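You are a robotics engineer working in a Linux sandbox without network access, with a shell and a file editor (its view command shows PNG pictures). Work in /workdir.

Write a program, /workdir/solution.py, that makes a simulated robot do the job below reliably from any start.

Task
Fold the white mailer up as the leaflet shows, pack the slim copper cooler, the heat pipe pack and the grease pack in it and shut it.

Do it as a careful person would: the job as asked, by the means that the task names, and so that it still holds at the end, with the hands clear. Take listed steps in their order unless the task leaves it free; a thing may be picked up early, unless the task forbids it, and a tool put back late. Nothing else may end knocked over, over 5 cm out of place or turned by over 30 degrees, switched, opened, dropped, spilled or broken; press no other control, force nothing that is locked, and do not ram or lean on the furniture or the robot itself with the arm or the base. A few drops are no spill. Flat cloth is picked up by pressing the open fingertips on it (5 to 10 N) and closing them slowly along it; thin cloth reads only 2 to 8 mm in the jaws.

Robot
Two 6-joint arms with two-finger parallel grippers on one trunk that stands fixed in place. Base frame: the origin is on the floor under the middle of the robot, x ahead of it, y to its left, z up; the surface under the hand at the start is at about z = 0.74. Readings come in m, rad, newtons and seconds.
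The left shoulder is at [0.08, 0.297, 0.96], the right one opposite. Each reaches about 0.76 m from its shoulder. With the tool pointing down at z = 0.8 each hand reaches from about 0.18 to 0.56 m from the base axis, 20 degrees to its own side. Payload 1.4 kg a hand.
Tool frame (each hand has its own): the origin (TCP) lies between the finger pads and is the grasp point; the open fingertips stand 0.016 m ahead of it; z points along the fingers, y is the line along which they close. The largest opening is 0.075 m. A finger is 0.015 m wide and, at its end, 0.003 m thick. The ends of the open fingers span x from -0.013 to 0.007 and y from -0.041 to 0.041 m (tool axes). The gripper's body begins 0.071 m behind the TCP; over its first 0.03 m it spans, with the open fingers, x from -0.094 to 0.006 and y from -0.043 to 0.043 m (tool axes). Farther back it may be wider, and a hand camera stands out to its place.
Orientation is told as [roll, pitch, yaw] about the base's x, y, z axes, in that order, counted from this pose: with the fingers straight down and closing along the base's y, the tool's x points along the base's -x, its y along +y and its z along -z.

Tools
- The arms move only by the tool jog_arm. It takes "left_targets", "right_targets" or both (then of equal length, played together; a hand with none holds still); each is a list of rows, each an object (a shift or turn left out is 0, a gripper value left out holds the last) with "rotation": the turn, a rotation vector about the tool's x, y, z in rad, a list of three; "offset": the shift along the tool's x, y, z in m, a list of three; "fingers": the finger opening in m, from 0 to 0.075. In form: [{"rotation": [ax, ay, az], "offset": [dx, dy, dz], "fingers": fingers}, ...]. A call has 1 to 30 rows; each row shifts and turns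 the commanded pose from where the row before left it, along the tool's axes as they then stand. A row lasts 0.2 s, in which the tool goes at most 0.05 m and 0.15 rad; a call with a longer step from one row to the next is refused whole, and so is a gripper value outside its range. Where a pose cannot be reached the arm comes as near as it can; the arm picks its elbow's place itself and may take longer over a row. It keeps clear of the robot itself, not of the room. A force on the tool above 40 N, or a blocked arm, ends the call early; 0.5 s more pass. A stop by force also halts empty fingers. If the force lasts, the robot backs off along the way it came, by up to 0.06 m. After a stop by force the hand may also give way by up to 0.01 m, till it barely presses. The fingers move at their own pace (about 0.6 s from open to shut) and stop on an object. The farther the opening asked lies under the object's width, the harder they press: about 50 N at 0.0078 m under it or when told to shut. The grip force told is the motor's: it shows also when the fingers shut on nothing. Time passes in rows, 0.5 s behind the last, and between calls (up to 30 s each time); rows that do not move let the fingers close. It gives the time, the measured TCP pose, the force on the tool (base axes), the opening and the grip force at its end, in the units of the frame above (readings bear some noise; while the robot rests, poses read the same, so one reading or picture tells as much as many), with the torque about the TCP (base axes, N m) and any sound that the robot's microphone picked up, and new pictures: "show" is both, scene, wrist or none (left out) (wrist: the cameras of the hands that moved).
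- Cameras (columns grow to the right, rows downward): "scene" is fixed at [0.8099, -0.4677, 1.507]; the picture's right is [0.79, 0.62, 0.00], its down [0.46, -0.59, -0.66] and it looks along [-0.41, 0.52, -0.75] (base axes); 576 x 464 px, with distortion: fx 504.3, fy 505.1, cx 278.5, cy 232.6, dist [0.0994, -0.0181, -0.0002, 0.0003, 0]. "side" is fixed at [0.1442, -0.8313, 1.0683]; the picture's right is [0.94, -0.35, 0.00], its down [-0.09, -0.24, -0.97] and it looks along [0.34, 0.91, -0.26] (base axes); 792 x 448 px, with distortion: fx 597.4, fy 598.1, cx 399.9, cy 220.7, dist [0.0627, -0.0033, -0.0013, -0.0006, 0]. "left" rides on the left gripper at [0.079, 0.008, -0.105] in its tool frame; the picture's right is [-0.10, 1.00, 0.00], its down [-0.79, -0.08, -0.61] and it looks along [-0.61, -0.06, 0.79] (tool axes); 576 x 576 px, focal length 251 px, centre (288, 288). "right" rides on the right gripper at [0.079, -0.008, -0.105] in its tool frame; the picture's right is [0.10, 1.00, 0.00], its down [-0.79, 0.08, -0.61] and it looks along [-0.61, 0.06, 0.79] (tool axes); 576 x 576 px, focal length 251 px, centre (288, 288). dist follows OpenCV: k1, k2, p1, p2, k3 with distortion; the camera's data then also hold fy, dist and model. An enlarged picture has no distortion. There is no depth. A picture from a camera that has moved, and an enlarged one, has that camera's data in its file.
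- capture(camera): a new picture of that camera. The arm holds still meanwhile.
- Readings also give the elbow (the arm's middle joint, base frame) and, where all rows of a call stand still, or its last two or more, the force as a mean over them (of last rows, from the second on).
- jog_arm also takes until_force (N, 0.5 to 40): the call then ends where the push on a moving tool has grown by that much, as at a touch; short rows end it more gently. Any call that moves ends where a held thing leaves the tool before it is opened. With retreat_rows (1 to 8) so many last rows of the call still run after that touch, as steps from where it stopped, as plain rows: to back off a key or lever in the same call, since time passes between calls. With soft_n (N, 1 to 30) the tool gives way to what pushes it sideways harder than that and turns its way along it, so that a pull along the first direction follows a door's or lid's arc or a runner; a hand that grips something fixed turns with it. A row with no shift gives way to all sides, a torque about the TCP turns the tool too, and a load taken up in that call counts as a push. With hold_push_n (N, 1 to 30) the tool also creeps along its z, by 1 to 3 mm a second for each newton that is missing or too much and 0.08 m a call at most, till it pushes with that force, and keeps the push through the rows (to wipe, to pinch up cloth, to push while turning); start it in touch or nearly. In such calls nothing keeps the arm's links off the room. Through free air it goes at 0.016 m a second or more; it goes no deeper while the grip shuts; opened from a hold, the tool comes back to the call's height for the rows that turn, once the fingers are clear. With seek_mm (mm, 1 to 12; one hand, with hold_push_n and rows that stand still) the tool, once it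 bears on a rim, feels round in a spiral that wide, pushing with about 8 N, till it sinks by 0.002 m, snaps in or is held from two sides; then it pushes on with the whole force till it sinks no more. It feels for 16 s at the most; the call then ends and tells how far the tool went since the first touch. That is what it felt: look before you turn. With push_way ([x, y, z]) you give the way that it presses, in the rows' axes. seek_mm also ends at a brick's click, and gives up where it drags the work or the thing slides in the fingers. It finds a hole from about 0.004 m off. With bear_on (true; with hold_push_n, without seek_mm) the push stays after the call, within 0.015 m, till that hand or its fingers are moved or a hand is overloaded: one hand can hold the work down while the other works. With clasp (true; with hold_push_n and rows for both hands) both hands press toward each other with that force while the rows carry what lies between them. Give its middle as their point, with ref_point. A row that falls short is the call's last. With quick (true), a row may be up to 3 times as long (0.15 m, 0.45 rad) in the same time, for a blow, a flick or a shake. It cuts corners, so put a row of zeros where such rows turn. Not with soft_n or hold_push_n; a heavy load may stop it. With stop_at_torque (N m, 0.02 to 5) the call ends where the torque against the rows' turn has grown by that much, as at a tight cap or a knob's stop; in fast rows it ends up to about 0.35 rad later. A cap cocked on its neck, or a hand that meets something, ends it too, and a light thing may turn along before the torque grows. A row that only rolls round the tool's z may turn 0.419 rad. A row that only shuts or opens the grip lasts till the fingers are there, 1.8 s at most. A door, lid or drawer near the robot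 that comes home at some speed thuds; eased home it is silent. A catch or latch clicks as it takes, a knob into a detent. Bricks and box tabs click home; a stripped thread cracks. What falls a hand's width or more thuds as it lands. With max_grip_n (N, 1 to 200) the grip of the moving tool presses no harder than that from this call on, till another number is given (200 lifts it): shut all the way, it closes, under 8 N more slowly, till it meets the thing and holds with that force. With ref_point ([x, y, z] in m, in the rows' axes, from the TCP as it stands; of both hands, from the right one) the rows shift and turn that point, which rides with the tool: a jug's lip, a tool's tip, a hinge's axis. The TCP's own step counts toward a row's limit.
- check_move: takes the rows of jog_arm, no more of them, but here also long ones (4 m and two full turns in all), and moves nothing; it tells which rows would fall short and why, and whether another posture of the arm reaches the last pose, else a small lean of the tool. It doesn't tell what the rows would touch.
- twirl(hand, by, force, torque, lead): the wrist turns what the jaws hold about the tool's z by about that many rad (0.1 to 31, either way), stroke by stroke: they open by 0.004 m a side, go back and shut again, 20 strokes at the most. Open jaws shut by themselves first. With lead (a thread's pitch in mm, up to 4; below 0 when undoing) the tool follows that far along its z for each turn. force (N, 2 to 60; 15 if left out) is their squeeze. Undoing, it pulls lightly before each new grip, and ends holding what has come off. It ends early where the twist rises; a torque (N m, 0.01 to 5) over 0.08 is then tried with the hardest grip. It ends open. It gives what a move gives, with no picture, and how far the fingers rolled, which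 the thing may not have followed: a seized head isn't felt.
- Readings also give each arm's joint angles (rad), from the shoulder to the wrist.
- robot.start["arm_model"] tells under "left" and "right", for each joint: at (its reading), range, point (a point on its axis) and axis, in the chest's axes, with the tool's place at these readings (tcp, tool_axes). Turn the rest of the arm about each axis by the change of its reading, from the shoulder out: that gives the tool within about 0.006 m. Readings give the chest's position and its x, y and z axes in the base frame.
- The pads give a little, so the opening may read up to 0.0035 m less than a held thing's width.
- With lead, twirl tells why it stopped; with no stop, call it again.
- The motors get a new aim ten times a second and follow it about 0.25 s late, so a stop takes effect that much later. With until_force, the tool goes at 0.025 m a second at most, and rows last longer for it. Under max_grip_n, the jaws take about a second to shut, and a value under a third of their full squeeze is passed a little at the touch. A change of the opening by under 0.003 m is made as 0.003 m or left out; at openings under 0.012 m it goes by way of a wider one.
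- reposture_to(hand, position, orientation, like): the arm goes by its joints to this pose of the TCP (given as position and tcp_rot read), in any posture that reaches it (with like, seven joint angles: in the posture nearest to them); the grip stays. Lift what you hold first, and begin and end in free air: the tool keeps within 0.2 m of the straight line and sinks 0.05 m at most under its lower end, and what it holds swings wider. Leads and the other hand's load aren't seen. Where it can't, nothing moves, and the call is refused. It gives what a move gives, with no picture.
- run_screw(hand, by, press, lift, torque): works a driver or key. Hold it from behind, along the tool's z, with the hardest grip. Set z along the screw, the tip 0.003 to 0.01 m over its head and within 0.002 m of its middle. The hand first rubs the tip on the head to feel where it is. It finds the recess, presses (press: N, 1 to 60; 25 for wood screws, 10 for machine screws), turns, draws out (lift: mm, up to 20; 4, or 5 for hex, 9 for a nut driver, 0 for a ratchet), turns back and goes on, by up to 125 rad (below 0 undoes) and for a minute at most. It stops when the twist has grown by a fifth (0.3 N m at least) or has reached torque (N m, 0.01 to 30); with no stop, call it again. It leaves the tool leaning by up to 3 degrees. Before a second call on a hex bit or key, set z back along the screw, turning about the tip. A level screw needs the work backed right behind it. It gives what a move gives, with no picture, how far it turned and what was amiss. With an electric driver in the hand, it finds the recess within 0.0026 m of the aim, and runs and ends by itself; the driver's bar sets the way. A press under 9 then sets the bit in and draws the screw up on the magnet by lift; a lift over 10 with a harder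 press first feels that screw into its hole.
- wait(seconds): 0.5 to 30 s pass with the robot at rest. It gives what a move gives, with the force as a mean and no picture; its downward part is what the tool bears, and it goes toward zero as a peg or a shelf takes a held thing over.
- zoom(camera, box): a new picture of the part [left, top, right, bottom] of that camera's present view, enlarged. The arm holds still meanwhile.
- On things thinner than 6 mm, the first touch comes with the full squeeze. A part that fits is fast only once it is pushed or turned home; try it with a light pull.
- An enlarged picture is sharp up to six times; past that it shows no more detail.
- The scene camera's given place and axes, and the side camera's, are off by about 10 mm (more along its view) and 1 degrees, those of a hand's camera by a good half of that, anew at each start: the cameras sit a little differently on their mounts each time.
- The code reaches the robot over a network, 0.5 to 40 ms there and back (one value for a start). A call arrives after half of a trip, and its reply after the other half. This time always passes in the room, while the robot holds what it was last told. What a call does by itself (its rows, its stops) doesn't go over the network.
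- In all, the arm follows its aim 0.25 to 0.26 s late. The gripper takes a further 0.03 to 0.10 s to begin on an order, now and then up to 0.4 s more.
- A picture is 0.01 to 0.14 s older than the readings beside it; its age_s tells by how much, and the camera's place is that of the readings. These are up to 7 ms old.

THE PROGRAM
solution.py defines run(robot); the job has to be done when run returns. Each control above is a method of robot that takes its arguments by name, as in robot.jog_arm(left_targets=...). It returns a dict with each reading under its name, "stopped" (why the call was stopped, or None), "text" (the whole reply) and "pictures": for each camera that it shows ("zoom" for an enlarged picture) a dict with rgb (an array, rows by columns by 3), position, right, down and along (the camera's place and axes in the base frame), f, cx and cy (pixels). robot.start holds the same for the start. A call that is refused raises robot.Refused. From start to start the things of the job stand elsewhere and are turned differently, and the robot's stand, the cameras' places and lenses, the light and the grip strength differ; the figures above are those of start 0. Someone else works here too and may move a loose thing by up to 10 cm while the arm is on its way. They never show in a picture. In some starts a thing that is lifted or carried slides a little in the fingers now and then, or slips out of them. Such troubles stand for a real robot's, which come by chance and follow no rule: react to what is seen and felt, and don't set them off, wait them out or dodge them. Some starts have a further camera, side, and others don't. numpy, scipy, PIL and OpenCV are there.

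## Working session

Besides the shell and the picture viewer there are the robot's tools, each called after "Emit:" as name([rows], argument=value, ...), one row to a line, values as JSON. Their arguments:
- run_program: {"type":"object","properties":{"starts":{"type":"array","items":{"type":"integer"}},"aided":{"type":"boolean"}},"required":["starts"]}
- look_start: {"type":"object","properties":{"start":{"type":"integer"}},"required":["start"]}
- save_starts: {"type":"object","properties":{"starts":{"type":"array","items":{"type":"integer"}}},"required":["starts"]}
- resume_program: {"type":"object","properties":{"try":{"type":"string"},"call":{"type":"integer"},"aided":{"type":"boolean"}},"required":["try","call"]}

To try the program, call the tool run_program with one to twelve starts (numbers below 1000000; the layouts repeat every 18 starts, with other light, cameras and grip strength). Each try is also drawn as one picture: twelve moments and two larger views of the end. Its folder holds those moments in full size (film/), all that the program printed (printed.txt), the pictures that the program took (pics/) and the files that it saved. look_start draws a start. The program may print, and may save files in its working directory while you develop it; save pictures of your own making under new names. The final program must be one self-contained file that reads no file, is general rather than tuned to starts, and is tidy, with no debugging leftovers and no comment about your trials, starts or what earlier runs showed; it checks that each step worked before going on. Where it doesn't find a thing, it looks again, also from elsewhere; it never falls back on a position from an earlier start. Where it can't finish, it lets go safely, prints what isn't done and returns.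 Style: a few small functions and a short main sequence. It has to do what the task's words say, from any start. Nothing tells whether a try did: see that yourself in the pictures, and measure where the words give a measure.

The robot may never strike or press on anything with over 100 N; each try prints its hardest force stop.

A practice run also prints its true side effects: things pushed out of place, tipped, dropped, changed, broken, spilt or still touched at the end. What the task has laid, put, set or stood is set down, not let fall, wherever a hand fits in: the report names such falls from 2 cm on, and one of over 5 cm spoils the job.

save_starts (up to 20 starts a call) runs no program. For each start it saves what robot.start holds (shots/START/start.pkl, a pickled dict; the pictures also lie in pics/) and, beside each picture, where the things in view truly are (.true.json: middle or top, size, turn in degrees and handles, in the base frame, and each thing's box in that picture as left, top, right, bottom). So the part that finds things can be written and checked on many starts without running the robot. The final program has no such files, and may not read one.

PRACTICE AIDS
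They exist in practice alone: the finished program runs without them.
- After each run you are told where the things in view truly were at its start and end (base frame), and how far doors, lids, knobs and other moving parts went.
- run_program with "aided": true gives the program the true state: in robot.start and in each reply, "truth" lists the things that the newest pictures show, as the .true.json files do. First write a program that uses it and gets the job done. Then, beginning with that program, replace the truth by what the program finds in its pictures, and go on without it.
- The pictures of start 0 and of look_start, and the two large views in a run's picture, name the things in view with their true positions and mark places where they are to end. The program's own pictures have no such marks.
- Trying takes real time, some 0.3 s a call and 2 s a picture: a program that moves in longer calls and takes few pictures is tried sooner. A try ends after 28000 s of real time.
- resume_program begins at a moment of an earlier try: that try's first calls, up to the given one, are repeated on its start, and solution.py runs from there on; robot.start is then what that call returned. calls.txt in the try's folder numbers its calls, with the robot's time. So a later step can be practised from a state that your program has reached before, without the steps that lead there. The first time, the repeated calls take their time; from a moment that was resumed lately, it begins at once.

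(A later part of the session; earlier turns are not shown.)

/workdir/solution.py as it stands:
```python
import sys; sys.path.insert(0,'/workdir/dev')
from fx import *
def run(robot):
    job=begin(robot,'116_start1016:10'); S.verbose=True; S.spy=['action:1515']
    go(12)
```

```bash
cd /workdir/dev; sed -n 900,1290p final.py
```

```text
    return length(posed(EDGE_POINT, start) - posed(EDGE_POINT, end)).max()


def sweep(places):
    return np.vstack([posed(EDGE_POINT, between(start, end, share)) for start, end in pairwise(places)
                      for share in np.linspace(0, 1, 2 + int(travel(start, end) / 12))[1:]])


def route(table, start, goal):
    """The places that the blank passes: it is turned at a spot where that keeps it off the leaflet."""
    if abs(wrapped(start[2])) < .15:
        return [start, goal]
    for back in range(0, 70, 5):
        spot = posed(BLANK_MIDDLE, goal) - back * Y
        turning = [about(spot, start[2]), about(spot, 0)]
        if table.room(sweep(turning)).min() > 30 or spot[1] < table.edge + 90:
            break
    direct = [start, turning[1]]
    return (direct if table.room(sweep(direct)).min() > 30 else [start] + turning) + [goal]


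def pressing(job, hand, point):
    """Shut fingertips on the point, leaning the more the farther it is from the shoulder."""
    inward = (job.arms[hand].pivots[0] - point) * [1, 1, 0]
    lean, inward = np.interp(length(inward), [380, 580], [5, 38]), unit(inward)
    return Pose(point, tool_axes(UP * cos(lean) + inward * sin(lean), turn(hand * 1.05 * UP) @ inward))


def stroke(job, tracks, press):
    """Presses each hand on the first point of its track and draws what lies under it along the track."""
    paths = {hand: [pressing(job, hand, point) for point in track] for hand, track in tracks.items()}
    job.swing({hand: [raised(path[0], 70)] for hand, path in paths.items()})
    job.move({hand: [shifted(path[0], 7 * UP)] for hand, path in paths.items()}, settle=1)
    with suppress(Trouble):
        job.move({hand: [path[0], pushing(path[0], -press * UP)] for hand, path in paths.items()}, 8)
        job.move({hand: [pushing(b, press * (unit(b.point - a.point + 1e-6) / 2 - UP)) for a, b in pairwise(path)]
                  for hand, path in paths.items()}, 8)
    ends = {hand: raised(job.here(hand), path[-1].point[2]) for hand, path in paths.items()}
    job.move({hand: [pushing(end, -press * UP), end, raised(end, 60)] for hand, end in ends.items()}, 15)


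def press_tracks(job, places):
    """The tracks of the widest pair of flat points on the blank that the hands can follow through these places."""
    def suits(hand, track):
        points = track[0], track[-1], track[0] + 70 * UP, track[-1] + 60 * UP
        return (track[:, 1].min() > max(job.table.edge + 20, 250) and (hand * track[:, 0]).min() > -70
                and job.can_take(hand, *[pressing(job, hand, point) for point in points]))

    def merit(pair):
        return length(pair[0][0] - pair[1][0]) - .3 * sum(abs(track[:, 1].mean() - 380) for track in pair)

    flat = PRESS_POINTS[job.mailer.folded(PRESS_POINTS, panel_at(PRESS_POINTS))[:, 2] < 6]
    tracks = np.stack([posed(flat, place) for place in places], 1)
    pairs = [(right, left) for right, left in product(*[[t for t in tracks if suits(hand, t)] for hand in HANDS])
             if (right - left)[:, 0].min() > 120 and length(right[0] - left[0]) > 225]
    return dict(zip(HANDS, max(pairs, key=merit))) if pairs else None


def stroke_toward(job, aim, lost):
    """Draws the blank toward the aim, allowing for so much lost motion; returns the motion that was lost this time."""
    start = job.mailer.place.copy()
    for reach in (150, 90, 50):
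        share = min(reach, travel(start, aim) + lost) / travel(start, aim)
        tracks = press_tracks(job, [between(start, aim, part) for part in np.linspace(0, share, 6)])
        if tracks:
            stroke(job, tracks, 8)
            job.mailer.place[:] = between(start, aim, min(share, 1))
            locate(job.mailer, job.tour(WIDE_LOOKS[:1]), job.table, ALL_ROUND)
            return np.clip(share * travel(start, aim) - travel(start, job.mailer.place), 3, 18)
    raise Trouble('the mailer is out of reach')


def is_in_place(job, slack):
    off = job.mailer.place - job.work_place
    return (abs(np.r_[off[:2], np.degrees(wrapped(off[2]))]) < slack).all()


def slide_into_place(job):
    """Slides the blank, stroke by stroke, to the working place."""
    job.in_table_frame()
    slack, lost = np.array([12, 4, 2.]), 6
    for _ in range(24):
        if is_in_place(job, slack):
            return
        slack += np.array([2, 1, .5]) * (travel(job.mailer.place, job.work_place) < 25)
        clear_way(job)
        *by_way_of, goal = route(job.table, job.mailer.place, job.work_place)[1:]
        aim = next((place for place in by_way_of if travel(job.mailer.place, place) > 25), goal)
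        lost = stroke_toward(job, aim, lost)
    raise Trouble('the mailer would not slide into place')


def arrange(job):
    survey(job)
    job.work_place = job.table.working_place()
    slide_into_place(job)
    survey(job)
    job.in_mailer_frame()


# --------------------------------------------------------------------------------------------------------- the items

def holding(place, lean, grip=0, floor=0):
    """The jaws across an item that lies at the place, with the wrist leaning along it."""
    way = turn(place[2] * UP) @ X
    return Pose(np.r_[place[:2], floor + 3 + lean / 12], tool_axes(UP * cos(lean) + way * sin(lean), way), grip)


def resting(hand):
    return Pose(np.array([hand * 270, 340, 150.]), astride(hand * X, -Y, 10))


def holds(job, hand, item):
    return abs(job.arms[hand].width - item.size[1] + 1) < 4


def seek(job, item):
    job.items[item] = find_item(item, job.tour(WIDE_LOOKS))[1]


def choose_grasp(job, item):
    """The hand, its lean and its pose for taking the item, if there are any."""
    place = job.items[item]
    for lean, hand, flip in product((20, 12, 27), sorted(HANDS, key=lambda hand: -hand * place[0]), (0, np.pi)):
        pose = holding(place + flip * UP, lean, min(75, item.size[1] + 24))
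        if hand * place[0] > -60 and job.can_take(hand, pose, shifted(pose, 8 * Y), raised(pose, 110)):
            return hand, lean, pose


def draw_nearer(job, item):
    """Slides an item that no hand can take toward a spot where one can. Pressed behind its middle, it doesn't tip."""
    top = np.r_[job.items[item][:2], ITEM_HEIGHT - 1]
    hand = 1 if top[0] > 0 else -1
    way = np.array([hand * 340, 430, top[2]]) - top
    job.swing({-hand: [resting(-hand)]})
    stroke(job, {hand: [top + unit(way) * (min(100, length(way)) * share - 17) for share in (0, .1, .5, 1)]}, 5)


def lies_still(job, hand, item, pose):
    """Brings the hand right over the item and tells whether that is still there."""
    expected, at = job.items[item], job.here(hand).point
    if length((at - pose.point)[:2]) > 25 or at[2] > 60:
        job.rise()
        job.swing({hand: [raised(pose, 110)], -hand: [resting(-hand)]})
    job.move({hand: [raised(pose, 30)]}, settle=1)
    score, job.items[item] = find_item(item, job.look([hand]), expected[:2], (110, 110))
    if score < .25:
        seek(job, item)
    along, across, twist = (job.items[item] - expected) @ turn(expected[2] * UP)
    return score >= .25 and abs(along) < 15 and abs(across) < 5 and abs(wrapped(2 * twist)) < .2


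def lift(job, hand, item, pose):
    """Grips the item and lifts it; tells whether it came along."""
    pose = pose._replace(point=np.r_[job.items[item][:2], pose.point[2]])
    job.move({hand: [pose]}, 10, settle=1)
    job.move({hand: [gripping(pose, 0)] * 6}, max_grip_n=12)
    if holds(job, hand, item):
        job.move({hand: [gripping(raised(pose, 80), 0)]})
    if holds(job, hand, item):
        return True
    job.move({hand: [gripping(job.here(hand), 75)] * 3 + [gripping(raised(pose, 80), 75)]}, max_grip_n=200)
    seek(job, item)
    return False


def pick(job, item):
    """Takes the item up from the table; gives the hand and its lean."""
    job.in_table_frame()
    for _ in range(10):
        grasp = choose_grasp(job, item)
        if not grasp:
            draw_nearer(job, item)
            seek(job, item)
            continue
        hand, lean, pose = grasp
        if lies_still(job, hand, item, pose) and lift(job, hand, item, pose):
            job.load = hand, item, gripping(pose, 0)
            return hand, lean
    raise Trouble(f'the {item.name} could not be picked up')


def set_down(job, hand, item, pose, height):
    """Lowers the item from the height onto the pose and lets go; tells whether it was still held."""
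    job.track([{hand: [raised(pose, z)]} for z in (height - 10, pose.point[2] + 25, pose.point[2] + 8)], 12)
    held, free, job.load = holds(job, hand, item), gripping(pose, item.size[1] + 10), None
    if held:
        job.move({hand: [shifted(pose, -4 * UP)]}, 12)
    job.move({hand: [free] * 3 * held + [raised(free, height)]}, 25, max_grip_n=200)
    return held


def spare_place(job, item, hand, lean, swept):
    """A place for the item that the hand reaches, away from the swept points and from everything else."""
    def cost(place):
        outline = item_outline(item, place)
        room = min(gap(outline, taken), job.table.room(outline).min() + 15, outline[:, 1].min() - job.table.edge + 25)
        return length((place - [hand * 400, 430, -np.pi / 2]) * [1, 1, 100]) - 20 * min(room, 55)

    taken = np.vstack([swept] + [item_outline(other, place) for other, place in job.items.items() if other != item])
    places = product(hand * np.arange(360, 530, 40), range(280, 590, 50), np.radians([-120, -90, -60]))
    for place in sorted(map(np.array, places), key=cost):
        if job.can_take(hand, holding(place, lean), raised(holding(place, lean), 110)):
            return place
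    raise Trouble(f'there is no room to set the {item.name} aside')


def clear_way(job):
    """Sets aside the items that the blank would run into, or that lie where the hands will work."""
    swept = sweep(route(job.table, job.mailer.place, job.work_place))[::3]
    start, end = posed(EDGE_POINT, job.mailer.place), posed(EDGE_POINT, job.work_place)
    for item, _ in product(ITEMS, range(3)):
        outline = item_outline(item, job.items[item])
        if gap(outline, swept) < min(25, gap(outline, start) - 3) or gap(outline, end) < 40:
            hand, lean = pick(job, item)
            job.items[item] = spare_place(job, item, hand, lean, swept)
            pose = holding(job.items[item], lean)
            job.swing({hand: [raised(pose, 70)]})
            if not set_down(job, hand, item, pose, 70):
                seek(job, item)


def is_packed(job, item, floor):
    """Whether enough of the item's colour is seen in the box."""
    inside = posed(grid((0, 0), (76, 46), 2, floor + ITEM_HEIGHT), job.mailer.place)
    return 4 * from_above(inspect(job)[:2], lambda view: tinted(item, view), inside).sum() > 400


def pack(job, item):
    """Lays the item in the box, on those that came before it."""
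    floor = CARD + ITEM_HEIGHT * ITEMS.index(item)
    for _ in range(4):
        hand, lean = pick(job, item)
        job.in_mailer_frame()
        inside = holding(np.array([0, item.size[1] / 3 - 20, np.pi * (hand < 0)]), lean, floor=floor)
        beside = inside._replace(point=np.array([hand * 220, -22, 125]))
        over = beside._replace(point=np.array([0, -18, 110]))
        job.swing({hand: [beside]})
        job.move({hand: [over]}, 30)
        set_down(job, hand, item, inside, 110)
        job.move({hand: [over] * 2 + [beside]}, 30)
        if is_packed(job, item, floor):
            return
        seek(job, item)
    raise Trouble(f'the {item.name} did not get into the box')


# ----------------------------------------------------------------------------------------- the front wall and the ears

PRISED = 6
PRISE_PRESS = 18
PRISE_GRIP = 10
UPRIGHT = 75
ANY_FOLD = range(0, 111, 10)


def work_at(job, name, enough, action, *doubtful):
    """Repeats the action until the panel is seen to be folded far enough."""
    for _ in range(8):
        try:
            action()
        except Trouble:
            job.withdraw()
        inspect(job, *doubtful or [{name: ANY_FOLD}])
        if max(job.mailer['back'], job.mailer['outer', 1]) < 10 and not is_in_place(job, [30, 14, 8]):
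            slide_into_place(job)
            job.in_mailer_frame()
            inspect(job)
        if job.mailer[name] >= enough:
            return
    raise Trouble('the card would not stay folded')


def aside(hand):
    return Pose(np.array([hand * 270, -20, 130.]), astride(hand * X, -Y, 10))


def on_base(hand, x, y, lean, tilt, press=12):
    return Pose(np.array([hand * x, y, 2.]), astride(hand * X, -Y, lean, tilt), force=-press * UP)


def prise(job, hand, name, hinge, out, camera, width, tilt=0, roll=28, dwell=.5):
    """Bends a flat panel up a little, so that a fingertip gets under it.

    One fingertip presses at the crease, the other catches the free edge, and the hand rolls over the first one.
    """
    def over(lean, grip=width + 7.5):
        return Pose(hinge + width / 2 * out + UP, astride(out, camera, lean, tilt), grip, force=-PRISE_PRESS * UP)

    arm, crease, lean = job.arms[hand], job.heading() @ np.cross(UP, out), 5
    job.swing({hand: [raised(over(8), 60)], -hand: [aside(-hand)]})
    job.move({hand: [raised(over(8), 13)]}, settle=2)
    job.move({hand: [raised(over(8), 4), over(8), over(6.5), over(lean)]}, 8)
    moment = arm.moment
    if posed(hinge + (width + 4) * out, job.mailer.place)[1] > job.table.edge:
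        for lean in np.arange(3.2, -2.5, -.6):
            job.move({hand: [over(lean)]}, 6)
            if (arm.moment - moment) @ crease > 10 * width:
                break
    shut = over(lean - .5, width - 28)
    job.move({hand: [shut]}, max_grip_n=PRISE_GRIP)
    pin = pushing(job.here(hand, -outer_finger(shut.axes, out, arm.width)), shut.force)
    rolled = [pin._replace(axes=astride(out, camera, -angle, tilt)) for angle in range(0, roll + 1, 2)]
    job.move({hand: rolled}, 6)
    job.wait(dwell)
    held, wide = arm.width > shut.grip + 3, over(0).grip
    loose = raised(rolled[-1], job.here(hand, pin.finger).point[2] + 1 if held else 7)
    job.move({hand: [loose, loose, gripping(loose, wide), gripping(shifted(loose, 3 * UP), wide)]}, 24)
    job.move({hand: [raised(loose, z)._replace(grip=wide, axes=astride(out, camera, lean, tilt))
                     for z, lean in ((40, -20), (105, 0))]}, 30, max_grip_n=200)
    job.mailer[name] = 12 * held


def overfold(job, hand, behind, stops, hold, away, height=60):
    """Pushes a panel so far past its right angle that it springs back to it, while the other hand holds the base.

    behind(angle) is the fingertip's pose behind the panel; from there it goes to the pose `away`, and up.
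    Tells whether the fingertip got to the last stop.
    """
    start, end = behind(stops[0]), behind(stops[-1])
    job.swing({hand: [raised(start, height)], -hand: [raised(hold, height)]})
    job.move({hand: [shifted(start, 8 * UP)], -hand: [raised(hold, 8)]}, settle=1)
    job.move({hand: [start], -hand: [raised(hold, 0), hold]}, 8)
    hold = hold._replace(point=job.here(-hand).point)
    extra = job.track([{hand: [behind(angle) for angle in leg], -hand: [hold]} for leg in legs(stops, 12)])[hand]
    job.wait(4)
    arrived = length(job.here(hand, end.finger).point - end.point) < 5
    back = [behind(angle) for angle in np.linspace(stops[-1] - 10, stops[-1] * .62, 5)] + [away]
    job.move({hand: [pushing(pose, .7 * max(0, 1 - i / 4) * (pose.force + extra)) for i, pose in enumerate(back)]}, 14)
    job.move({hand: [raised(away, 110)], -hand: [raised(hold, 2), raised(hold, height)]})
    return arrived


def fold_back_ear(job, side):
    name, hinge, out = ('back ear', side), np.array([side * 90, 76, 0]), side * X

    def behind(angle):
        reach = 68.7 if angle < 5 else 45.7 if angle < 15 else 40.7 * cos(angle)
        point = hinge + reach * out + (3.5 if angle < 15 else 1.5 + 40.7 * sin(angle)) * UP
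        force = (UP * cos(angle) - out * sin(angle)) * np.interp(angle, [10, 30], [0, 1.5])
        return Pose(point, astride(out, -Y, 40, 10), force=force)

    def action():
        if job.mailer[name] < PRISED:
            prise(job, side, name, hinge, out, -Y, 52.7, tilt=15)
        else:
            overfold(job, side, behind, [0, 10, 90, 152, 154], on_base(-side, 25, 35, 15, 15), behind(62))
            job.mailer[name] = 90

    work_at(job, name, UPRIGHT, action)


def loosen_side(job, side):
    name = 'inner', side
    work_at(job, name, PRISED, lambda: prise(job, side, name, side * 168.2 * X, side * X, -Y, 66.3))


def behind_front(job, angle):
    """The right hand's outer fingertip behind the front wall; it leans no farther than the cross beam allows."""
    room = np.interp(job.mailer.place[1], [340, 360], [0, 1])
    lean = np.interp(angle, [13, 45], [4 + 11 * room, 22 + 6 * room])
    axes = astride(-Y, X, lean, np.interp(angle, [13, 100], [18, 28]))
    if angle < 5:
        reach, z = 69.5, 4.5
    elif angle < 66:
        reach = 67.5 * cos(angle) - 15 * sin(lean) - np.interp(angle, [13, 35], [4, 7])
        z = max(4.5, 1.5 + 67.5 * sin(angle) - 15 * cos(lean))
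    else:
        reach, z = 52 * cos(angle + 3), 1.5 + 52 * sin(angle + 3)
    force = (Y * sin(angle) + UP * cos(angle)) * np.interp(angle, [15, 40], [0, 3.5])
    return Pose(np.array([55, -56.5 - reach, z]), axes, 75, outer_finger(axes, -Y, 75), force)


def fold_front_wall(job):
    def action():
        if job.mailer['front'] < PRISED:
            prise(job, 1, 'front', np.array([70, -56.5, 0]), -Y, X, 67.5, roll=30, dwell=4)
        else:
            stops = [0, 15, 24, 36, 50, 68, 90, 110, 128, 140, 150, 154]
            overfold(job, 1, partial(behind_front, job), stops, on_base(-1, 22, 22, 22, 3, 16), behind_front(job, 62))
            job.mailer['front'], job.mailer['front ear', 1], job.mailer['front ear', -1] = 88, -35, -35

    work_at(job, 'front', UPRIGHT, action)


def right_front_wall(job):
    """Pushes the front wall upright if it leans outward: its ears would stand too high for the sides to roll over."""
    def behind(angle):
        return pushing(behind_front(job, angle), Y * np.interp(angle, [70, 90], [0, 1.5]))

    def action():
```

```bash
cd /workdir/dev; sed -n 1290,1645p final.py; cat fsol.sh; cat ed.py
```

```text
    def action():
        overfold(job, 1, behind, [50, 70, 86, 90], on_base(-1, 35, 0, 12, 3), behind(50), 110)
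        job.mailer['front'] = 88

    if job.mailer['front'] < 84:
        work_at(job, 'front', 82, action)


def fold_front_ear(job, side):
    def behind(angle):
        angles = [-60, -45, -10, 30, 60, 90, 120, 150]
        x = np.interp(angle, angles, [146, 122, 127, 125, 109, 90, 70, 52])
        y = np.interp(angle, angles, [-104, -101, -72, -44, -28, -22, -20, -28])
        z = np.interp(angle, angles, [15, 15, 20, 26, 26, 25, 22, 17])
        lean, tilt = np.interp(angle, [-45, 30], [44, 52]), np.interp(angle, [-45, 0, 150], [-18, -8, 4])
        force = (Y * cos(angle) - side * X * sin(angle)) * np.interp(angle, [-30, 0], [0, 1.2])
        return Pose(np.array([side * x, y, z]), astride(side * X, -Y, lean, tilt), force=force)

    def action():
        stops, away = [-60, -45, 60, 120, 148, 150], shifted(behind(90), side * 28 * X)
        job.mailer[name] = 88 if overfold(job, side, behind, stops, on_base(-side, 35, 0, 12, 3), away, 110) else 40

    name = 'front ear', side
    work_at(job, name, 60, action, {name: range(-40, 41, 20)})


# ----------------------------------------------------------------------------------------- the back wall and the sides

def pinch(job, hand, pose):
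    """Shuts the jaws on card."""
    job.move({hand: [gripping(pose, 0)] * 3})
    if not 1 < job.arms[hand].width < 5:
        raise Trouble('the jaws missed the card')


def on_back_ear(side, angle, slant, grip=0, press=0):
    """The jaws on a back ear, with the back wall at the angle; slant is the tool's angle to the wall's normal."""
    along, off = np.interp(slant, [-20, 50], [36, 32]), np.interp(slant, [-20, 50], [30, 28])
    y, z = along * cos(angle) - off * sin(angle), along * sin(angle) + off * cos(angle)
    return Pose(np.array([side * 90, 56.5 + y, 1.5 + z]), astride(side * X, -Y, 0, angle - slant), grip, 0, -press * UP)


def let_go(job, hand):
    """Opens the jaws where they are and draws them back."""
    pose = gripping(job.here(hand), 26)
    job.move({hand: [gripping(pose, 0), pose, pose, pose, drawn_back(pose, 85)]}, max_grip_n=200)


def raise_back_wall(job):
    """Lifts the back wall by its ears, hand over hand, and draws the box to a handy place; the left hand holds on."""
    holder, angle = None, max(0, job.mailer['back'])
    job.swing({hand: [raised(drawn_back(on_back_ear(hand, *stand, 26), 45), 130)]
               for hand, stand in ((-1, (0, -9)), (1, (28, 20)))})
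    for hand, end, slant in ((-1, 28, -9), (1, 60, 20), (-1, 90, 48)):
        if angle > end - 5 and end < 90:
            continue
        start = on_back_ear(hand, angle, slant, 26)
        job.move({hand: [drawn_back(start, 45)]}, settle=1)
        job.move({hand: [start]}, 12, settle=1)
        pinch(job, hand, start)
        if holder and end == 90:
            job.mailer.place[:] = 0, max(job.table.edge + 66, 372), 0
            job.track([{1: [on_back_ear(1, angle, 20, 0, 2)], -1: [on_back_ear(-1, angle, 48, 0, 2)]}] * 2, 6, loose=UP)
            holder = on_back_ear(1, angle, 20, 26)
        if holder:
            job.move({-hand: [holder] * 3 + [drawn_back(holder, 50)], hand: [on_back_ear(hand, angle, slant, 0, 4)]})
        job.move({hand: [on_back_ear(hand, now, slant, 0, 4) for now in np.linspace(angle, end, 5)]}, 10)
        holder = on_back_ear(hand, end, slant, 26)
        angle = job.mailer['back'] = end
    job.move({-1: [on_back_ear(-1, 90, 48, 0, 8)]})


def rolling(side, x, z, lean, grip, push_out=0, push_up=0):
    """The inner fingertip's pose while a side wall is rolled over the ears."""
    axes = astride(side * X, -Y, lean, np.interp(z, [5, 60], [12, 24]) if x > 150 else 24)
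    force = np.array([side * push_out, 0, push_up])
    return Pose(np.array([side * x, -8, z]), axes, grip, -outer_finger(axes, side * X, grip), force)


def swinging_up(side, angle):
    """The fingertip under the inner wall, with the outer wall at the angle."""
    reach = np.interp(angle, [0, 20, 60, 100], [135, 131, 126, 121])
    lean, grip = np.interp(angle, [0, 40], [50, 44]), round(np.interp(angle, [55, 95], [0, 70]))
    return rolling(side, 93.3 + reach * cos(angle), 3.5 + reach * sin(angle), lean, grip,
                   -.9 * sin(angle), .9 * cos(angle))


def gathering(side, angle, grip=75):
    """The outer fingertip behind an outer wall that has sprung back to the angle."""
    reach, lean = np.interp(angle, [32, 90], [55, 44]), np.interp(angle, [32, 90], [52, 40])
    pose = rolling(side, 95 + reach * cos(angle), 1.5 + reach * sin(angle), lean, grip, -1.5 * sin(angle))
    return pose._replace(finger=-pose.finger)


def bending_over(side, angle):
    """The fingertip behind the inner wall, which is bent by the angle over the top of the ears."""
    reach, lean = np.interp(angle, [40, 90], [52, 29]), np.interp(angle, [20, 90, 130], [44, 40, 28])
    x, z = 93.3 - reach * sin(angle) - 1.5 * cos(angle), 69.5 + reach * cos(angle) + 1.5 * sin(angle)
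    grip = round(np.interp(angle, [40, 80], [70, 35]) if angle < 80 else max(28, (94.8 - x) / cos(lean)))
    return rolling(side, x, z, lean, grip, -115 / reach * cos(min(angle, 90)), -115 / reach * sin(angle))


def bending_down(side, angle):
    """The fingertip on the inner wall, which hangs by the angle into the box; the other finger is behind the outer."""
    reach, lean = np.interp(angle, [48, 66], [23, 62]), np.interp(angle, [48, 60, 70], [28, 14, 2])
    x, z = 86.4 - reach * cos(angle) - 1.5 * sin(angle), 68.7 - reach * sin(angle) + 1.5 * cos(angle)
    return rolling(side, x, z, lean, round((94.8 - x) / cos(lean)), 0, -110 / reach * cos(angle))


def on_side(side, z, grip=0, press=0):
    return rolling(side, 89.9, z, 0, grip, 0, -press)._replace(finger=0)


def seat(job, side):
    """Squeezes a rolled side wall together and presses it down, so that its tabs click into the base."""
    job.move({side: [on_side(side, 10)] * 3}, 6)
    job.move({side: [on_side(side, 10)] * 3}, 6, max_grip_n=6)
    with suppress(Trouble):
        job.move({side: [on_side(side, 6, 0, 12)] * 2}, 6)
    free = on_side(side, 10, 26)
    job.move({side: [on_side(side, 10), free, free, drawn_back(free, 85)]}, max_grip_n=200)
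    top = Pose(np.array([side * 87, -20, 72]), astride(side * X, -Y, 0, 20))
    job.move({side: [raised(top, 85)] * 3}, settle=1)
    with suppress(Trouble):
        job.move({side: [top, pushing(top, -17 * UP)]}, 6)
    job.move({side: [top, raised(top, 90)]})


def swing_up(job, side):
    """Raises a flat side wall and bends its upper part over the two ears."""
    start = rolling(side, 250, 3.5, 50, 0)
    job.swing({side: [raised(start, 70)]})
    job.move({side: [raised(start, 10)]}, settle=1)
    job.move({side: [start, swinging_up(side, 0)]}, 8)
    job.move({side: [swinging_up(side, angle) for angle in np.linspace(0, 98, 16)[1:]]}, 14)
    job.mailer['outer', side], job.mailer['top', side], job.mailer['inner', side] = 50, 30, 70
    job.move({side: [bending_over(side, angle) for angle in range(18, 91, 9)]}, 10)


def gather_up(job, side):
    """Brings a side wall that was rolled, but has sprung open again, back over the ears."""
    job.swing({side: [drawn_back(gathering(side, 32), 70)]}, settle=1)
    job.move({side: [gathering(side, angle) for angle in np.linspace(32, 90, 7)]}, 12)
    job.move({side: [gathering(side, 90, grip) for grip in range(70, 39, -6)]})


def roll(job, side):
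    """Rolls a side wall over the two ears, until its inner part hangs in the box."""
    (swing_up if job.mailer['outer', side] < 25 else gather_up)(job, side)
    job.move({side: [bending_over(side, angle) for angle in range(100, 131, 10)]}, 10)
    job.move({side: [bending_down(side, angle) for angle in np.linspace(48, 70, 9)[1:]]}, 10)


def steady_for(job, side):
    """Has the other hand hold the box, and its back wall up, while a side wall is rolled."""
    if side == 1:
        raise_back_wall(job)
    else:
        job.swing({1: [drawn_back(on_side(1, 25, 28), 70)]}, settle=1)
        job.move({1: [on_side(1, 25, 28)]}, 12)
        job.move({1: [on_side(1, 25)] * 3 + [on_side(1, 25, 0, 7)]})
    inspect(job, hands=[side])


def fold_side(job, side):
    def action():
        steady_for(job, side)
        job.clicks = 0
        for attempt in range(3):
            roll(job, side)
            seat(job, side)
            if job.clicks >= 2 - attempt // 2:
                job.mailer.lock(*[(name, side) for name in ('outer', 'top', 'inner', 'front ear', 'back ear')])
                break
        let_go(job, -side)

    work_at(job, ('inner', side), 85, action, {'back': range(0, 91, 10)}, {('outer', side): range(0, 91, 15)})


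# ----------------------------------------------------------------------------------------------------------- the lid

LID_HINGE = np.array([0, 59, 69.5])
LID_LENGTH = 109.5
FLAP_AT_REST = 56
ANY_LID = range(-60, 93, 8)
# The way in which the lid comes down: its fold, the flap's fold, the finger's gap from the flap and its push.
TUCK = [(-20, 72, 3, 1), (5, 88, 0, 2), (24, 100, 0, 2.5), (36, 108, 0, 3.5), (46, 112, 0, 3.5), (58, 112, 0, 3),
        (70, 108, 0, 2)]


def along(fold):
    """The direction of a panel that is folded so far forward from the upright."""
    return UP * cos(fold) - Y * sin(fold)


def on_rim(side, x=80, lean=55, tilt=15):
    return Pose(np.array([side * x, -12, 72.]), astride(side * X, -Y, lean, tilt), force=-16 * UP)


def hold_rim(job, hand, rim, others=()):
    """Presses the box down by a side wall, while the other hand goes through its poses."""
    over = raised(rim, 90)
    job.swing({hand: [drawn_back(over, 70), over], **({-hand: others} if others else {})}, settle=1)
    job.move({hand: [raised(rim, 72), rim]}, 8)


def leave_rim(job, hand, rim):
    job.move({hand: [raised(rim, 74), drawn_back(raised(rim, 84), 10), drawn_back(raised(rim, 90), 70)]}, 25)


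def on_wing(side, fold, grip=0, lid=4):
    out = side * X * cos(fold) + along(lid + 90) * sin(fold)
    point = LID_HINGE + side * 82 * X + 68 * along(lid) + 43 * out
    return Pose(point, tool_axes(along(lid) * cos(29) + out * sin(29), out), grip)


def fold_wing(job, side):
    """Folds a wing of the lid to a little past its right angle, so that it will clear the side wall."""
    def action():
        fold, rim = max(0, job.mailer[name]), on_rim(-side)
        start, free = on_wing(side, fold, 36, job.mailer['lid']), on_wing(side, 95, 30)
        hold_rim(job, -side, rim, [drawn_back(start, 110), drawn_back(start, 45)])
        job.move({side: [drawn_back(start, 45)]}, settle=1)
        job.move({side: [start]}, 12)
        pinch(job, side, start)
        job.move({side: [on_wing(side, now) for now in np.linspace(fold, 150, 15)]}, 14)
        job.track([{side: [on_wing(side, now)]} for now in (158, 162, 162)])
        job.wait(4)
        job.move({side: [on_wing(side, now) for now in np.linspace(162, 95, 7)]}, 20)
        job.move({side: [free, free, drawn_back(free, 50)]}, 25)
        job.mailer[name], job.mailer['lid'], job.mailer['flap'] = 93, 2, -6
        job.swing({side: [drawn_back(on_wing(side, 20, 30), 110)]})
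        leave_rim(job, -side, rim)

    name = 'wing', side
    work_at(job, name, 70, action)


def on_flap(lid, flap, grip=0):
    """The left hand's jaws on the flap."""
    way = along(lid + flap)
    point = LID_HINGE - 45 * X + LID_LENGTH * along(lid) + 38 * way
    return Pose(point, tool_axes(way * cos(38) - X * sin(38), -X - way), grip)


def fold_flap(job):
    """Creases the flap, which leaves the lid leaning back, out of the way of the packing."""
    def bend(stops, step):
        job.move({-1: [on_flap(*folds) for leg in legs(stops, 12) for folds in leg]}, step)

    def action():
        lid, flap = job.mailer['lid'], job.mailer['flap']
        start, free = on_flap(lid, flap, 44), on_flap(-44, 59, 44)
        hold_rim(job, 1, on_rim(1))
        job.swing({-1: [shifted(start, [-110, -35, 25]), drawn_back(start, 45)]}, settle=1)
        job.move({-1: [start]}, 12)
        pinch(job, -1, start)
        bend([(lid, flap), (lid, flap + 25), (-80, 105)], 14)
        job.wait(4)
        bend([(-80, 105), (-44, 59)], 20)
        job.move({-1: [free, free, drawn_back(free, 45), shifted(free, [-120, -60, 40])]}, 25)
        job.mailer['lid'], job.mailer['flap'] = -40, FLAP_AT_REST
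        leave_rim(job, 1, on_rim(1))

    work_at(job, 'flap', 45, action, {'lid': ANY_LID, 'flap': range(0, 61, 12)})
    job.mailer.lock('flap', fold=FLAP_AT_REST)


def hooking(lid, flap, gap=0, push=0, slack=0):
    """One fingertip of the right hand on the flap's outside; once the lid is on its way down, the other on the lid."""
    axes, edge = astride(-Y, X, 26, 25), LID_HINGE - 20 * X + LID_LENGTH * along(lid)
    point = edge + 35 * along(lid + flap) - (1.5 + gap) * along(lid + flap + 90)
    outside = along(max(lid, 26) - 90)
    span = (edge + 1.5 * outside - point) @ outside / (along(-64) @ outside)
    grip = min(75, round(np.interp(lid, [-42, 0, 26], [10, span + 12, span]) + slack))
    on_flap_force = push * along(lid + 180 + np.interp(flap, [58, 90], [-32, 0]))
    on_lid_force = (gap == 0) * np.interp(lid, [25, 38, 52], [0, 1.5, 3.5]) * along(lid + 90)
    return Pose(point, axes, grip, outer_finger(axes, -Y, grip), on_flap_force + on_lid_force)


def on_lid(lid, grip=70, lean=8, press=0, gap=0):
    axes, point = astride(-Y, X, lean, 25), LID_HINGE - 20 * X + 80 * along(lid) - (3 + gap) * along(lid + 90)
    return Pose(point, axes, grip, -outer_finger(axes, -Y, grip), press * along(lid + 90))


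def tuck_in(job):
    """Brings the lid down with the flap bent in behind the front wall."""
    lid, flap, rim = job.mailer['lid'], job.mailer['flap'], on_rim(-1, 88.5, 40, 8)
    start = hooking(lid, flap, 24, 0, 20 * (lid > 0))
    hold_rim(job, -1, rim, [shifted(drawn_back(start, 45), [120, -30, 20]), drawn_back(start, 45)])
    job.move({1: [start]}, 12, settle=1)
    stops = [(lid, flap, 10, 0)] + [stop for stop in TUCK if stop[0] > min(lid + 4, 40)]
    poses = [hooking(*stand) for a, b in pairwise(stops) for stand in np.linspace(a, b, 4)[1:]]
    job.track([{1: [pose]} for pose in poses], gain=.8, loose=X, most_lag=18)
    poses = on_lid(73, poses[-1].grip + 12, 22, 5), on_lid(76, 70, 14, 5), on_lid(82, press=4)
    job.track([{1: [pose]} for pose in poses], gain=.8, loose=X)
    leave_rim(job, -1, rim)


def shut(job):
    def action():
        if job.mailer['lid'] < 70:
            tuck_in(job)
        else:
            job.swing({1: [on_lid(90, gap=60)], -1: [aside(-1)]})
        job.move({1: [on_lid(92, press=9)]}, 6)
        job.wait(8)
        job.move({1: [on_lid(90, gap=height) for height in (0, 30, 150)]}, 15)
        job.mailer['lid'], job.mailer['flap'] = 90, 90

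    work_at(job, 'lid', 80, action, {'lid': ANY_LID, 'flap': range(48, 111, 12)})


# ----------------------------------------------------------------------------------------------------------- the job

STEPS = [('bring the blank within reach', arrange),
         ('fold the right back ear', fold_back_ear, 1),
         ('fold the left back ear', fold_back_ear, -1),
         ('loosen the right side', loosen_side, 1),
         ('loosen the left side', loosen_side, -1),
         ('fold the front wall', fold_front_wall),
         ('fold the right front ear', fold_front_ear, 1),
         ('fold the left front ear', fold_front_ear, -1),
         ('set the front wall upright', right_front_wall),
         ('fold the back wall and the right side', fold_side, 1),
         ('fold the left side', fold_side, -1),
         ('fold the right wing', fold_wing, 1),
         ('fold the left wing', fold_wing, -1),
         ('fold the flap', fold_flap),
         *[(f'pack the {item.name}', pack, item) for item in ITEMS],
         ('shut the lid', shut)]


def give_up(job):
    """Puts back an item that is still held, and takes the hands away."""
    with suppress(Trouble, job.robot.Refused):
        if job.load:
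            hand, item, pose = job.load
            job.in_table_frame()
            job.move({hand: [raised(job.here(hand), 125)]})
            job.swing({hand: [raised(pose, 110)]})
            set_down(job, hand, item, pose, 110)
    with suppress(Trouble, job.robot.Refused):
        job.withdraw()


def run(robot):
    job = Job(robot)
    for number, (_, step, *arguments) in enumerate(STEPS):
        try:
            step(job, *arguments)
        except (Trouble, robot.Refused) as trouble:
            print(f'Gave up: {trouble}. Not done: {", ".join(name for name, *_ in STEPS[number:])}.')
            give_up(job)
            return
#!/bin/bash
# fsol.sh mark last [code]
cat > /workdir/solution.py <<F
import sys; sys.path.insert(0,'/workdir/dev')
from fx import *
def run(robot):
    job=begin(robot,'$1'); ${3:-pass}
    go(${2:-99})
F
cd /workdir; python -c "import solution"; [ -n "$1" ] && grep "MARK ${1#*:} " runs/${1%:*}*/out.txt -H; true
class Ed:
    def __enter__(e): e.s=open('/workdir/dev/final.py').read(); return e
    def __call__(e,a,b,n=1):
        assert e.s.count(a)>=1,('missing',a[:80])
        assert n==0 or e.s.count(a)==n,(e.s.count(a),a[:80])
        e.s=e.s.replace(a,b)
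    def fn(e,name,new):
        """replace a top-level function/class"""
        import re
        m=re.search(r'^(def|class) '+name+r'\b.*?(?=^\S|\Z)',e.s,re.S|re.M); assert m,name
        e.s=e.s[:m.start()]+(new.strip('\n')+'\n\n\n' if new.strip() else '')+e.s[m.end():]
    def __exit__(e,t,*a):
        if t is None:
            e.s=e.s.rstrip('\n')+'\n'; open('/workdir/dev/final.py','w').write(e.s); compile(e.s,'final','exec')
            for i,l in enumerate(e.s.split('\n')):
                if len(l)>120: print('LONG',i+1,l)
```

```bash
cd /workdir/dev; cat fx.py; ls ../runs | tail -12; ls ../shots | head -30
```

```text
"""dev harness round final.py: logs, marks, truth for printing only"""
import sys,pickle,os,glob,traceback,time
import numpy as np, cv2
import final as F
from final import *
from PIL import Image
np.set_printoptions(precision=1,suppress=True,linewidth=200)
TN={'front wall':'front','back wall':'back','lid':'lid','tuck flap':'flap'}
for w,s in(('right',1),('left',-1)):
    for a,b in(('front ear','front ear'),('back ear','back ear'),('outer wall','outer'),('wall top','top'),('inner wall','inner'),('lid wing','wing')): TN[w+' '+a]=(b,s)
def sh(k): return k[0].upper()+(k[1] if k=='flap' else '') if isinstance(k,str) else ''.join(w[0] for w in k[0].split())+'+-'[k[1]<0]
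def true_place(T,name='white mailer'):
    m=[t for t in T if t['name']==name]
    return np.array([-m[0]['centre'][1]*1e3,m[0]['centre'][0]*1e3,wrapped(np.radians(m[0]['yaw']+90))]) if m else None
def true_angles(T): return {TN[t['name'][13:]]:t['now'] for t in T if 'now' in t and t['name'][13:] in TN}
class S: k=0; shown={}; counts=None; job=None; pics=[]; truth=[]; spy=None; clock=0; save=True; verbose=False; force=0
def say(*a): print(*a); sys.stdout.flush()
class Proxy:
    def __init__(s,r,n): s.r=r; s.n=n; s.start=r.start; s.Refused=r.Refused
    def __getattr__(s,k):
        f=getattr(s.r,k)
        def g(**a):
            s.n+=1; r=f(**a)
            if k=='capture':
                arm=[x for x in S.job.arms.items() if x[1].name==a['camera']]
                if arm: S.pics.append((arm[0][0],arm[0][1].joints,r['pictures'][a['camera']])); S.truth+=r.get('truth',[])
            if 'clock' in r:
                S.clock=r['clock']; S.force=max(S.force,*[np.linalg.norm(r[n+'_ft_force']) for n in('left','right')]); S.reply=r
            if r.get('heard'): say('   SOUND',r['heard'],where())
            if r.get('stopped'): say('   STOP',r['stopped'][:150],where(),r['left_ft_force'],r['right_ft_force'])
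            return r
        return g
def where(): return '<'+' '.join(f'{f.name}:{f.lineno}' for f in traceback.extract_stack() if f.filename.endswith('final.py') and f.name not in('send','play','move','swing','track','wait'))+'>'
def dump(label):
    j=S.job; S.k+=1
    if S.save: pickle.dump(([(h,q,dict(p,rgb=cv2.imencode('.jpg',p['rgb'],[1,97,cv2.IMWRITE_JPEG_SAMPLING_FACTOR,cv2.IMWRITE_JPEG_SAMPLING_FACTOR_444])[1])) for h,q,p in S.pics],{h:a.error.copy() for h,a in j.arms.items()},j.mailer,j.table,S.truth,S.before),open(f'n{S.k:02d}_{label}.pkl','wb'))
def state():
    j=S.job; A=true_angles(S.truth); p=true_place(S.truth); m=j.mailer
    if p is None: A={n:m[n] for n in NAMES[1:]}
    out=f'at {m.place*[1,1,57.3]} '+(f'err {np.r_[(m.place-p)[:2],57.3*wrapped(m.place[2]-p[2])]} ' if p is not None else '')
    out+=' '.join(f'{sh(k)}={v:.0f}/{m[k]:.0f}' for k,v in sorted(A.items(),key=lambda kv:sh(kv[0])) if abs(v-S.shown.get(k,0))>2.5 or abs(v-m[k])>8); S.shown={**S.shown,**{k:v for k,v in A.items() if abs(v-S.shown.get(k,0))>2.5}}
    return out
def logged(name,show):
    f=getattr(F,name)
    def g(*a,**k):
        import copy; S.pics=[]; S.truth=[]; S.before=copy.deepcopy(S.job.mailer)
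        try: return f(*a,**k)
        finally: dump(name); say(f' n{S.k:02d} t={S.clock:.0f} {name}',show(*a,**k))
    setattr(F,name,g)
def patch():
    fit0,find0,init0,tour0,locate0=F.fit,F.find_item,F.Trouble.__init__,F.Job.tour,F.locate
    def fit(*a,**k): S.counts=fit0(*a,**k); return S.counts
    def find(item,views,*a,**k):
        r=find0(item,views,*a,**k); p=true_place(S.truth[::-1],item.name)
        say(f'   find {item.name[:6]} v{len(views)} s={r[0]:.2f}',r[1]*[1,1,57.3],'' if p is None else f'err {np.r_[(r[1]-p)[:2],28.65*wrapped(2*(r[1][2]-p[2]))]}')
        if len(views)==1: S.pics=S.pics[-1:]; S.before=None; dump('find'); S.pics=[]; S.truth=[]
        return r
    def init(s,*a): init0(s,*a); say('   TROUBLE',str(a)[:200],where())
    def locate(m,views,*a):
        locate0(m,views,*a)
        if len(views)==2 and 'slide_into' in where() and 'inspect' not in where(): say('   slid',state(),S.counts); S.truth=[]; S.pics=[]
    F.fit,F.find_item,F.Trouble.__init__,F.locate=fit,find,init,locate
    logged('inspect',lambda *a,**k:f'{state()} c={S.counts.mean():.0f}')
    logged('survey',lambda j:f'{state()} c={np.median(S.counts):.0f} edge {j.table and j.table.edge}')
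    fa0=F.is_packed
    def packed(job,item,floor):
        f=F.from_above
        def g(*a): r=f(*a); say('   tint area',round(4*r.sum())); return r
        F.from_above=g
        try: return fa0(job,item,floor)
        finally: F.from_above=f
    F.is_packed=packed
    move0=F.Hands.move
    def move(s,poses,*a,**k):
        move0(s,poses,*a,**k)
        if S.verbose:
            for h,p in poses.items():
                arm=s.arms[h]; p=p[-1]; say('    ','LR'[h>0],np.round(p.point),'e',s.here(h,p.finger).point-p.point,'F',(s.heading().T@FROM_BASE@S.reply[arm.name+'_ft_force']).round(),'w %.1f'%arm.width,'M',(s.heading().T@arm.moment).round(-1),'rot',np.degrees(turn_of(s.here(h).axes@p.axes.T)),where().split()[-1])
        if S.spy and any(w in where() for w in S.spy): spy()
    F.Hands.move=move
def project(c,P):
    d=P-c['position']; x,y=d@c['right']/(d@c['along']),d@c['down']/(d@c['along']); return c['cx']+c['f']*x,c['cy']+c['f']*y
def spy(pt=np.array([0,10,70]),half=150,cam=None):
    j=S.job; cam=cam or getattr(S,'cam','side'); cam=cam if cam in S.start['pictures'] else 'scene'; S.k+=1; c=S.start['pictures'][cam]; H,W=c['rgb'].shape[:2]
    P=((posed(pt,j.mailer.place)+740*UP)/1e3)@FROM_BASE; u,v=project(c,P); k=c['f']*half/1e3/((P-c['position'])@c['along'])
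    r=j.robot.zoom(camera=cam,box=[int(max(0,u-k)),int(max(0,v-k)),int(min(W,u+k)),int(min(H,v+k))]); Image.fromarray(r['pictures']['zoom']['rgb']).save(f'e{S.k:02d}.png')
    T=r.get('truth',[]); A=true_angles(T); p=true_place(T); ch={k:v for k,v in A.items() if abs(v-S.shown.get(k,0))>1.5}
    say(f'  >> e{S.k:02d}',' '.join(f'{sh(k)}={v:.0f}' for k,v in sorted(ch.items(),key=lambda kv:sh(kv[0]))),'|',p*[1,1,57.3] if p is not None else '',where().split()[-1]); S.shown={**S.shown,**ch}
def mark(n):
    j=S.job; r,items=j.robot,j.items; j.robot=None; j.items={k.name:v for k,v in items.items()}
    pickle.dump((j,r.n,S.start,S.shown),open(f'mark_{n}.pkl','wb')); j.robot,j.items=r,items
    say(f'--- MARK {n} call {r.n} t {S.clock:.0f} F {S.force:.0f} cpu {time.process_time():.0f} ({F.STEPS[n][0]})'); S.force=0
def begin(robot,at=None):
    sys.stdout=open('out.txt','w'); patch(); first=0
    if at:
        run,n=at.split(':'); j,calls,S.start,S.shown=pickle.load(open(glob.glob(f"/workdir/runs/{run}/mark_{n}.pkl" if "start" in run else f"/workdir/runs/{run}*/mark_{n}.pkl")[0],'rb'))
        j.robot=Proxy(robot,calls); j.items={it:j.items[it.name] for it in ITEMS if it.name in j.items}; first=int(n)+1
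    else: S.start=dict(robot.start); j=Job(Proxy(robot,0))
    pickle.dump(S.start,open('start.pkl','wb')); S.job=j; S.first=first; return j
def go(last=99):
    for n,(name,f,*a) in list(enumerate(F.STEPS))[S.first:last+1]:
        try: f(S.job,*a)
        except Exception as e:
            say('FAILED',name,repr(e)[:200],[f"{f.name}:{f.lineno}" for f in traceback.extract_tb(e.__traceback__)][1:]); return
        mark(n)
    say('DONE')
def load(path):
    start=pickle.load(open(os.path.dirname(path)+'/start.pkl','rb')); L,err,m,table,T,before=pickle.load(open(path,'rb')); arms={1:Arm('right',start),-1:Arm('left',start)}; views=[]
    for h,q,pic in L: arms[h].joints=q; arms[h].error[:]=err[h]; views.append(View(arms[h],dict(pic,rgb=cv2.imdecode(pic['rgb'],1))))
    return m,views,table,T,before
def draw(views,m=None,name='/workdir/pics/m.png',cols=4,w=400):
    T=[]
    for v in views:
        im=np.clip(v.rgb*.85,0,255).astype('u1').copy()
        if m:
            for p in v.pixels(m.folded(EDGE_POINT+1.5*UP,EDGE_PANEL)):
                if abs(p).max()<2000: cv2.circle(im,tuple(np.round(p).astype(int).tolist()),1,(255,0,0),-1)
        T.append(cv2.resize(im,(w,w),interpolation=cv2.INTER_AREA))
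    cols=min(cols,len(T)); T+=[T[0]*0]*(-len(T)%cols); Image.fromarray(np.vstack([np.hstack(T[i:i+cols]) for i in range(0,len(T),cols)])).save(name)
115_start1013
115_start1014
115_start1015
115_start1016
116_start1009
116_start1011
116_start1016
117_start1009
118_start1016
119_start1016
120_start1016
121_start1016
0
1
10
11
12
13
14
15
16
17
2
3
4
5
6
7
8
9
```

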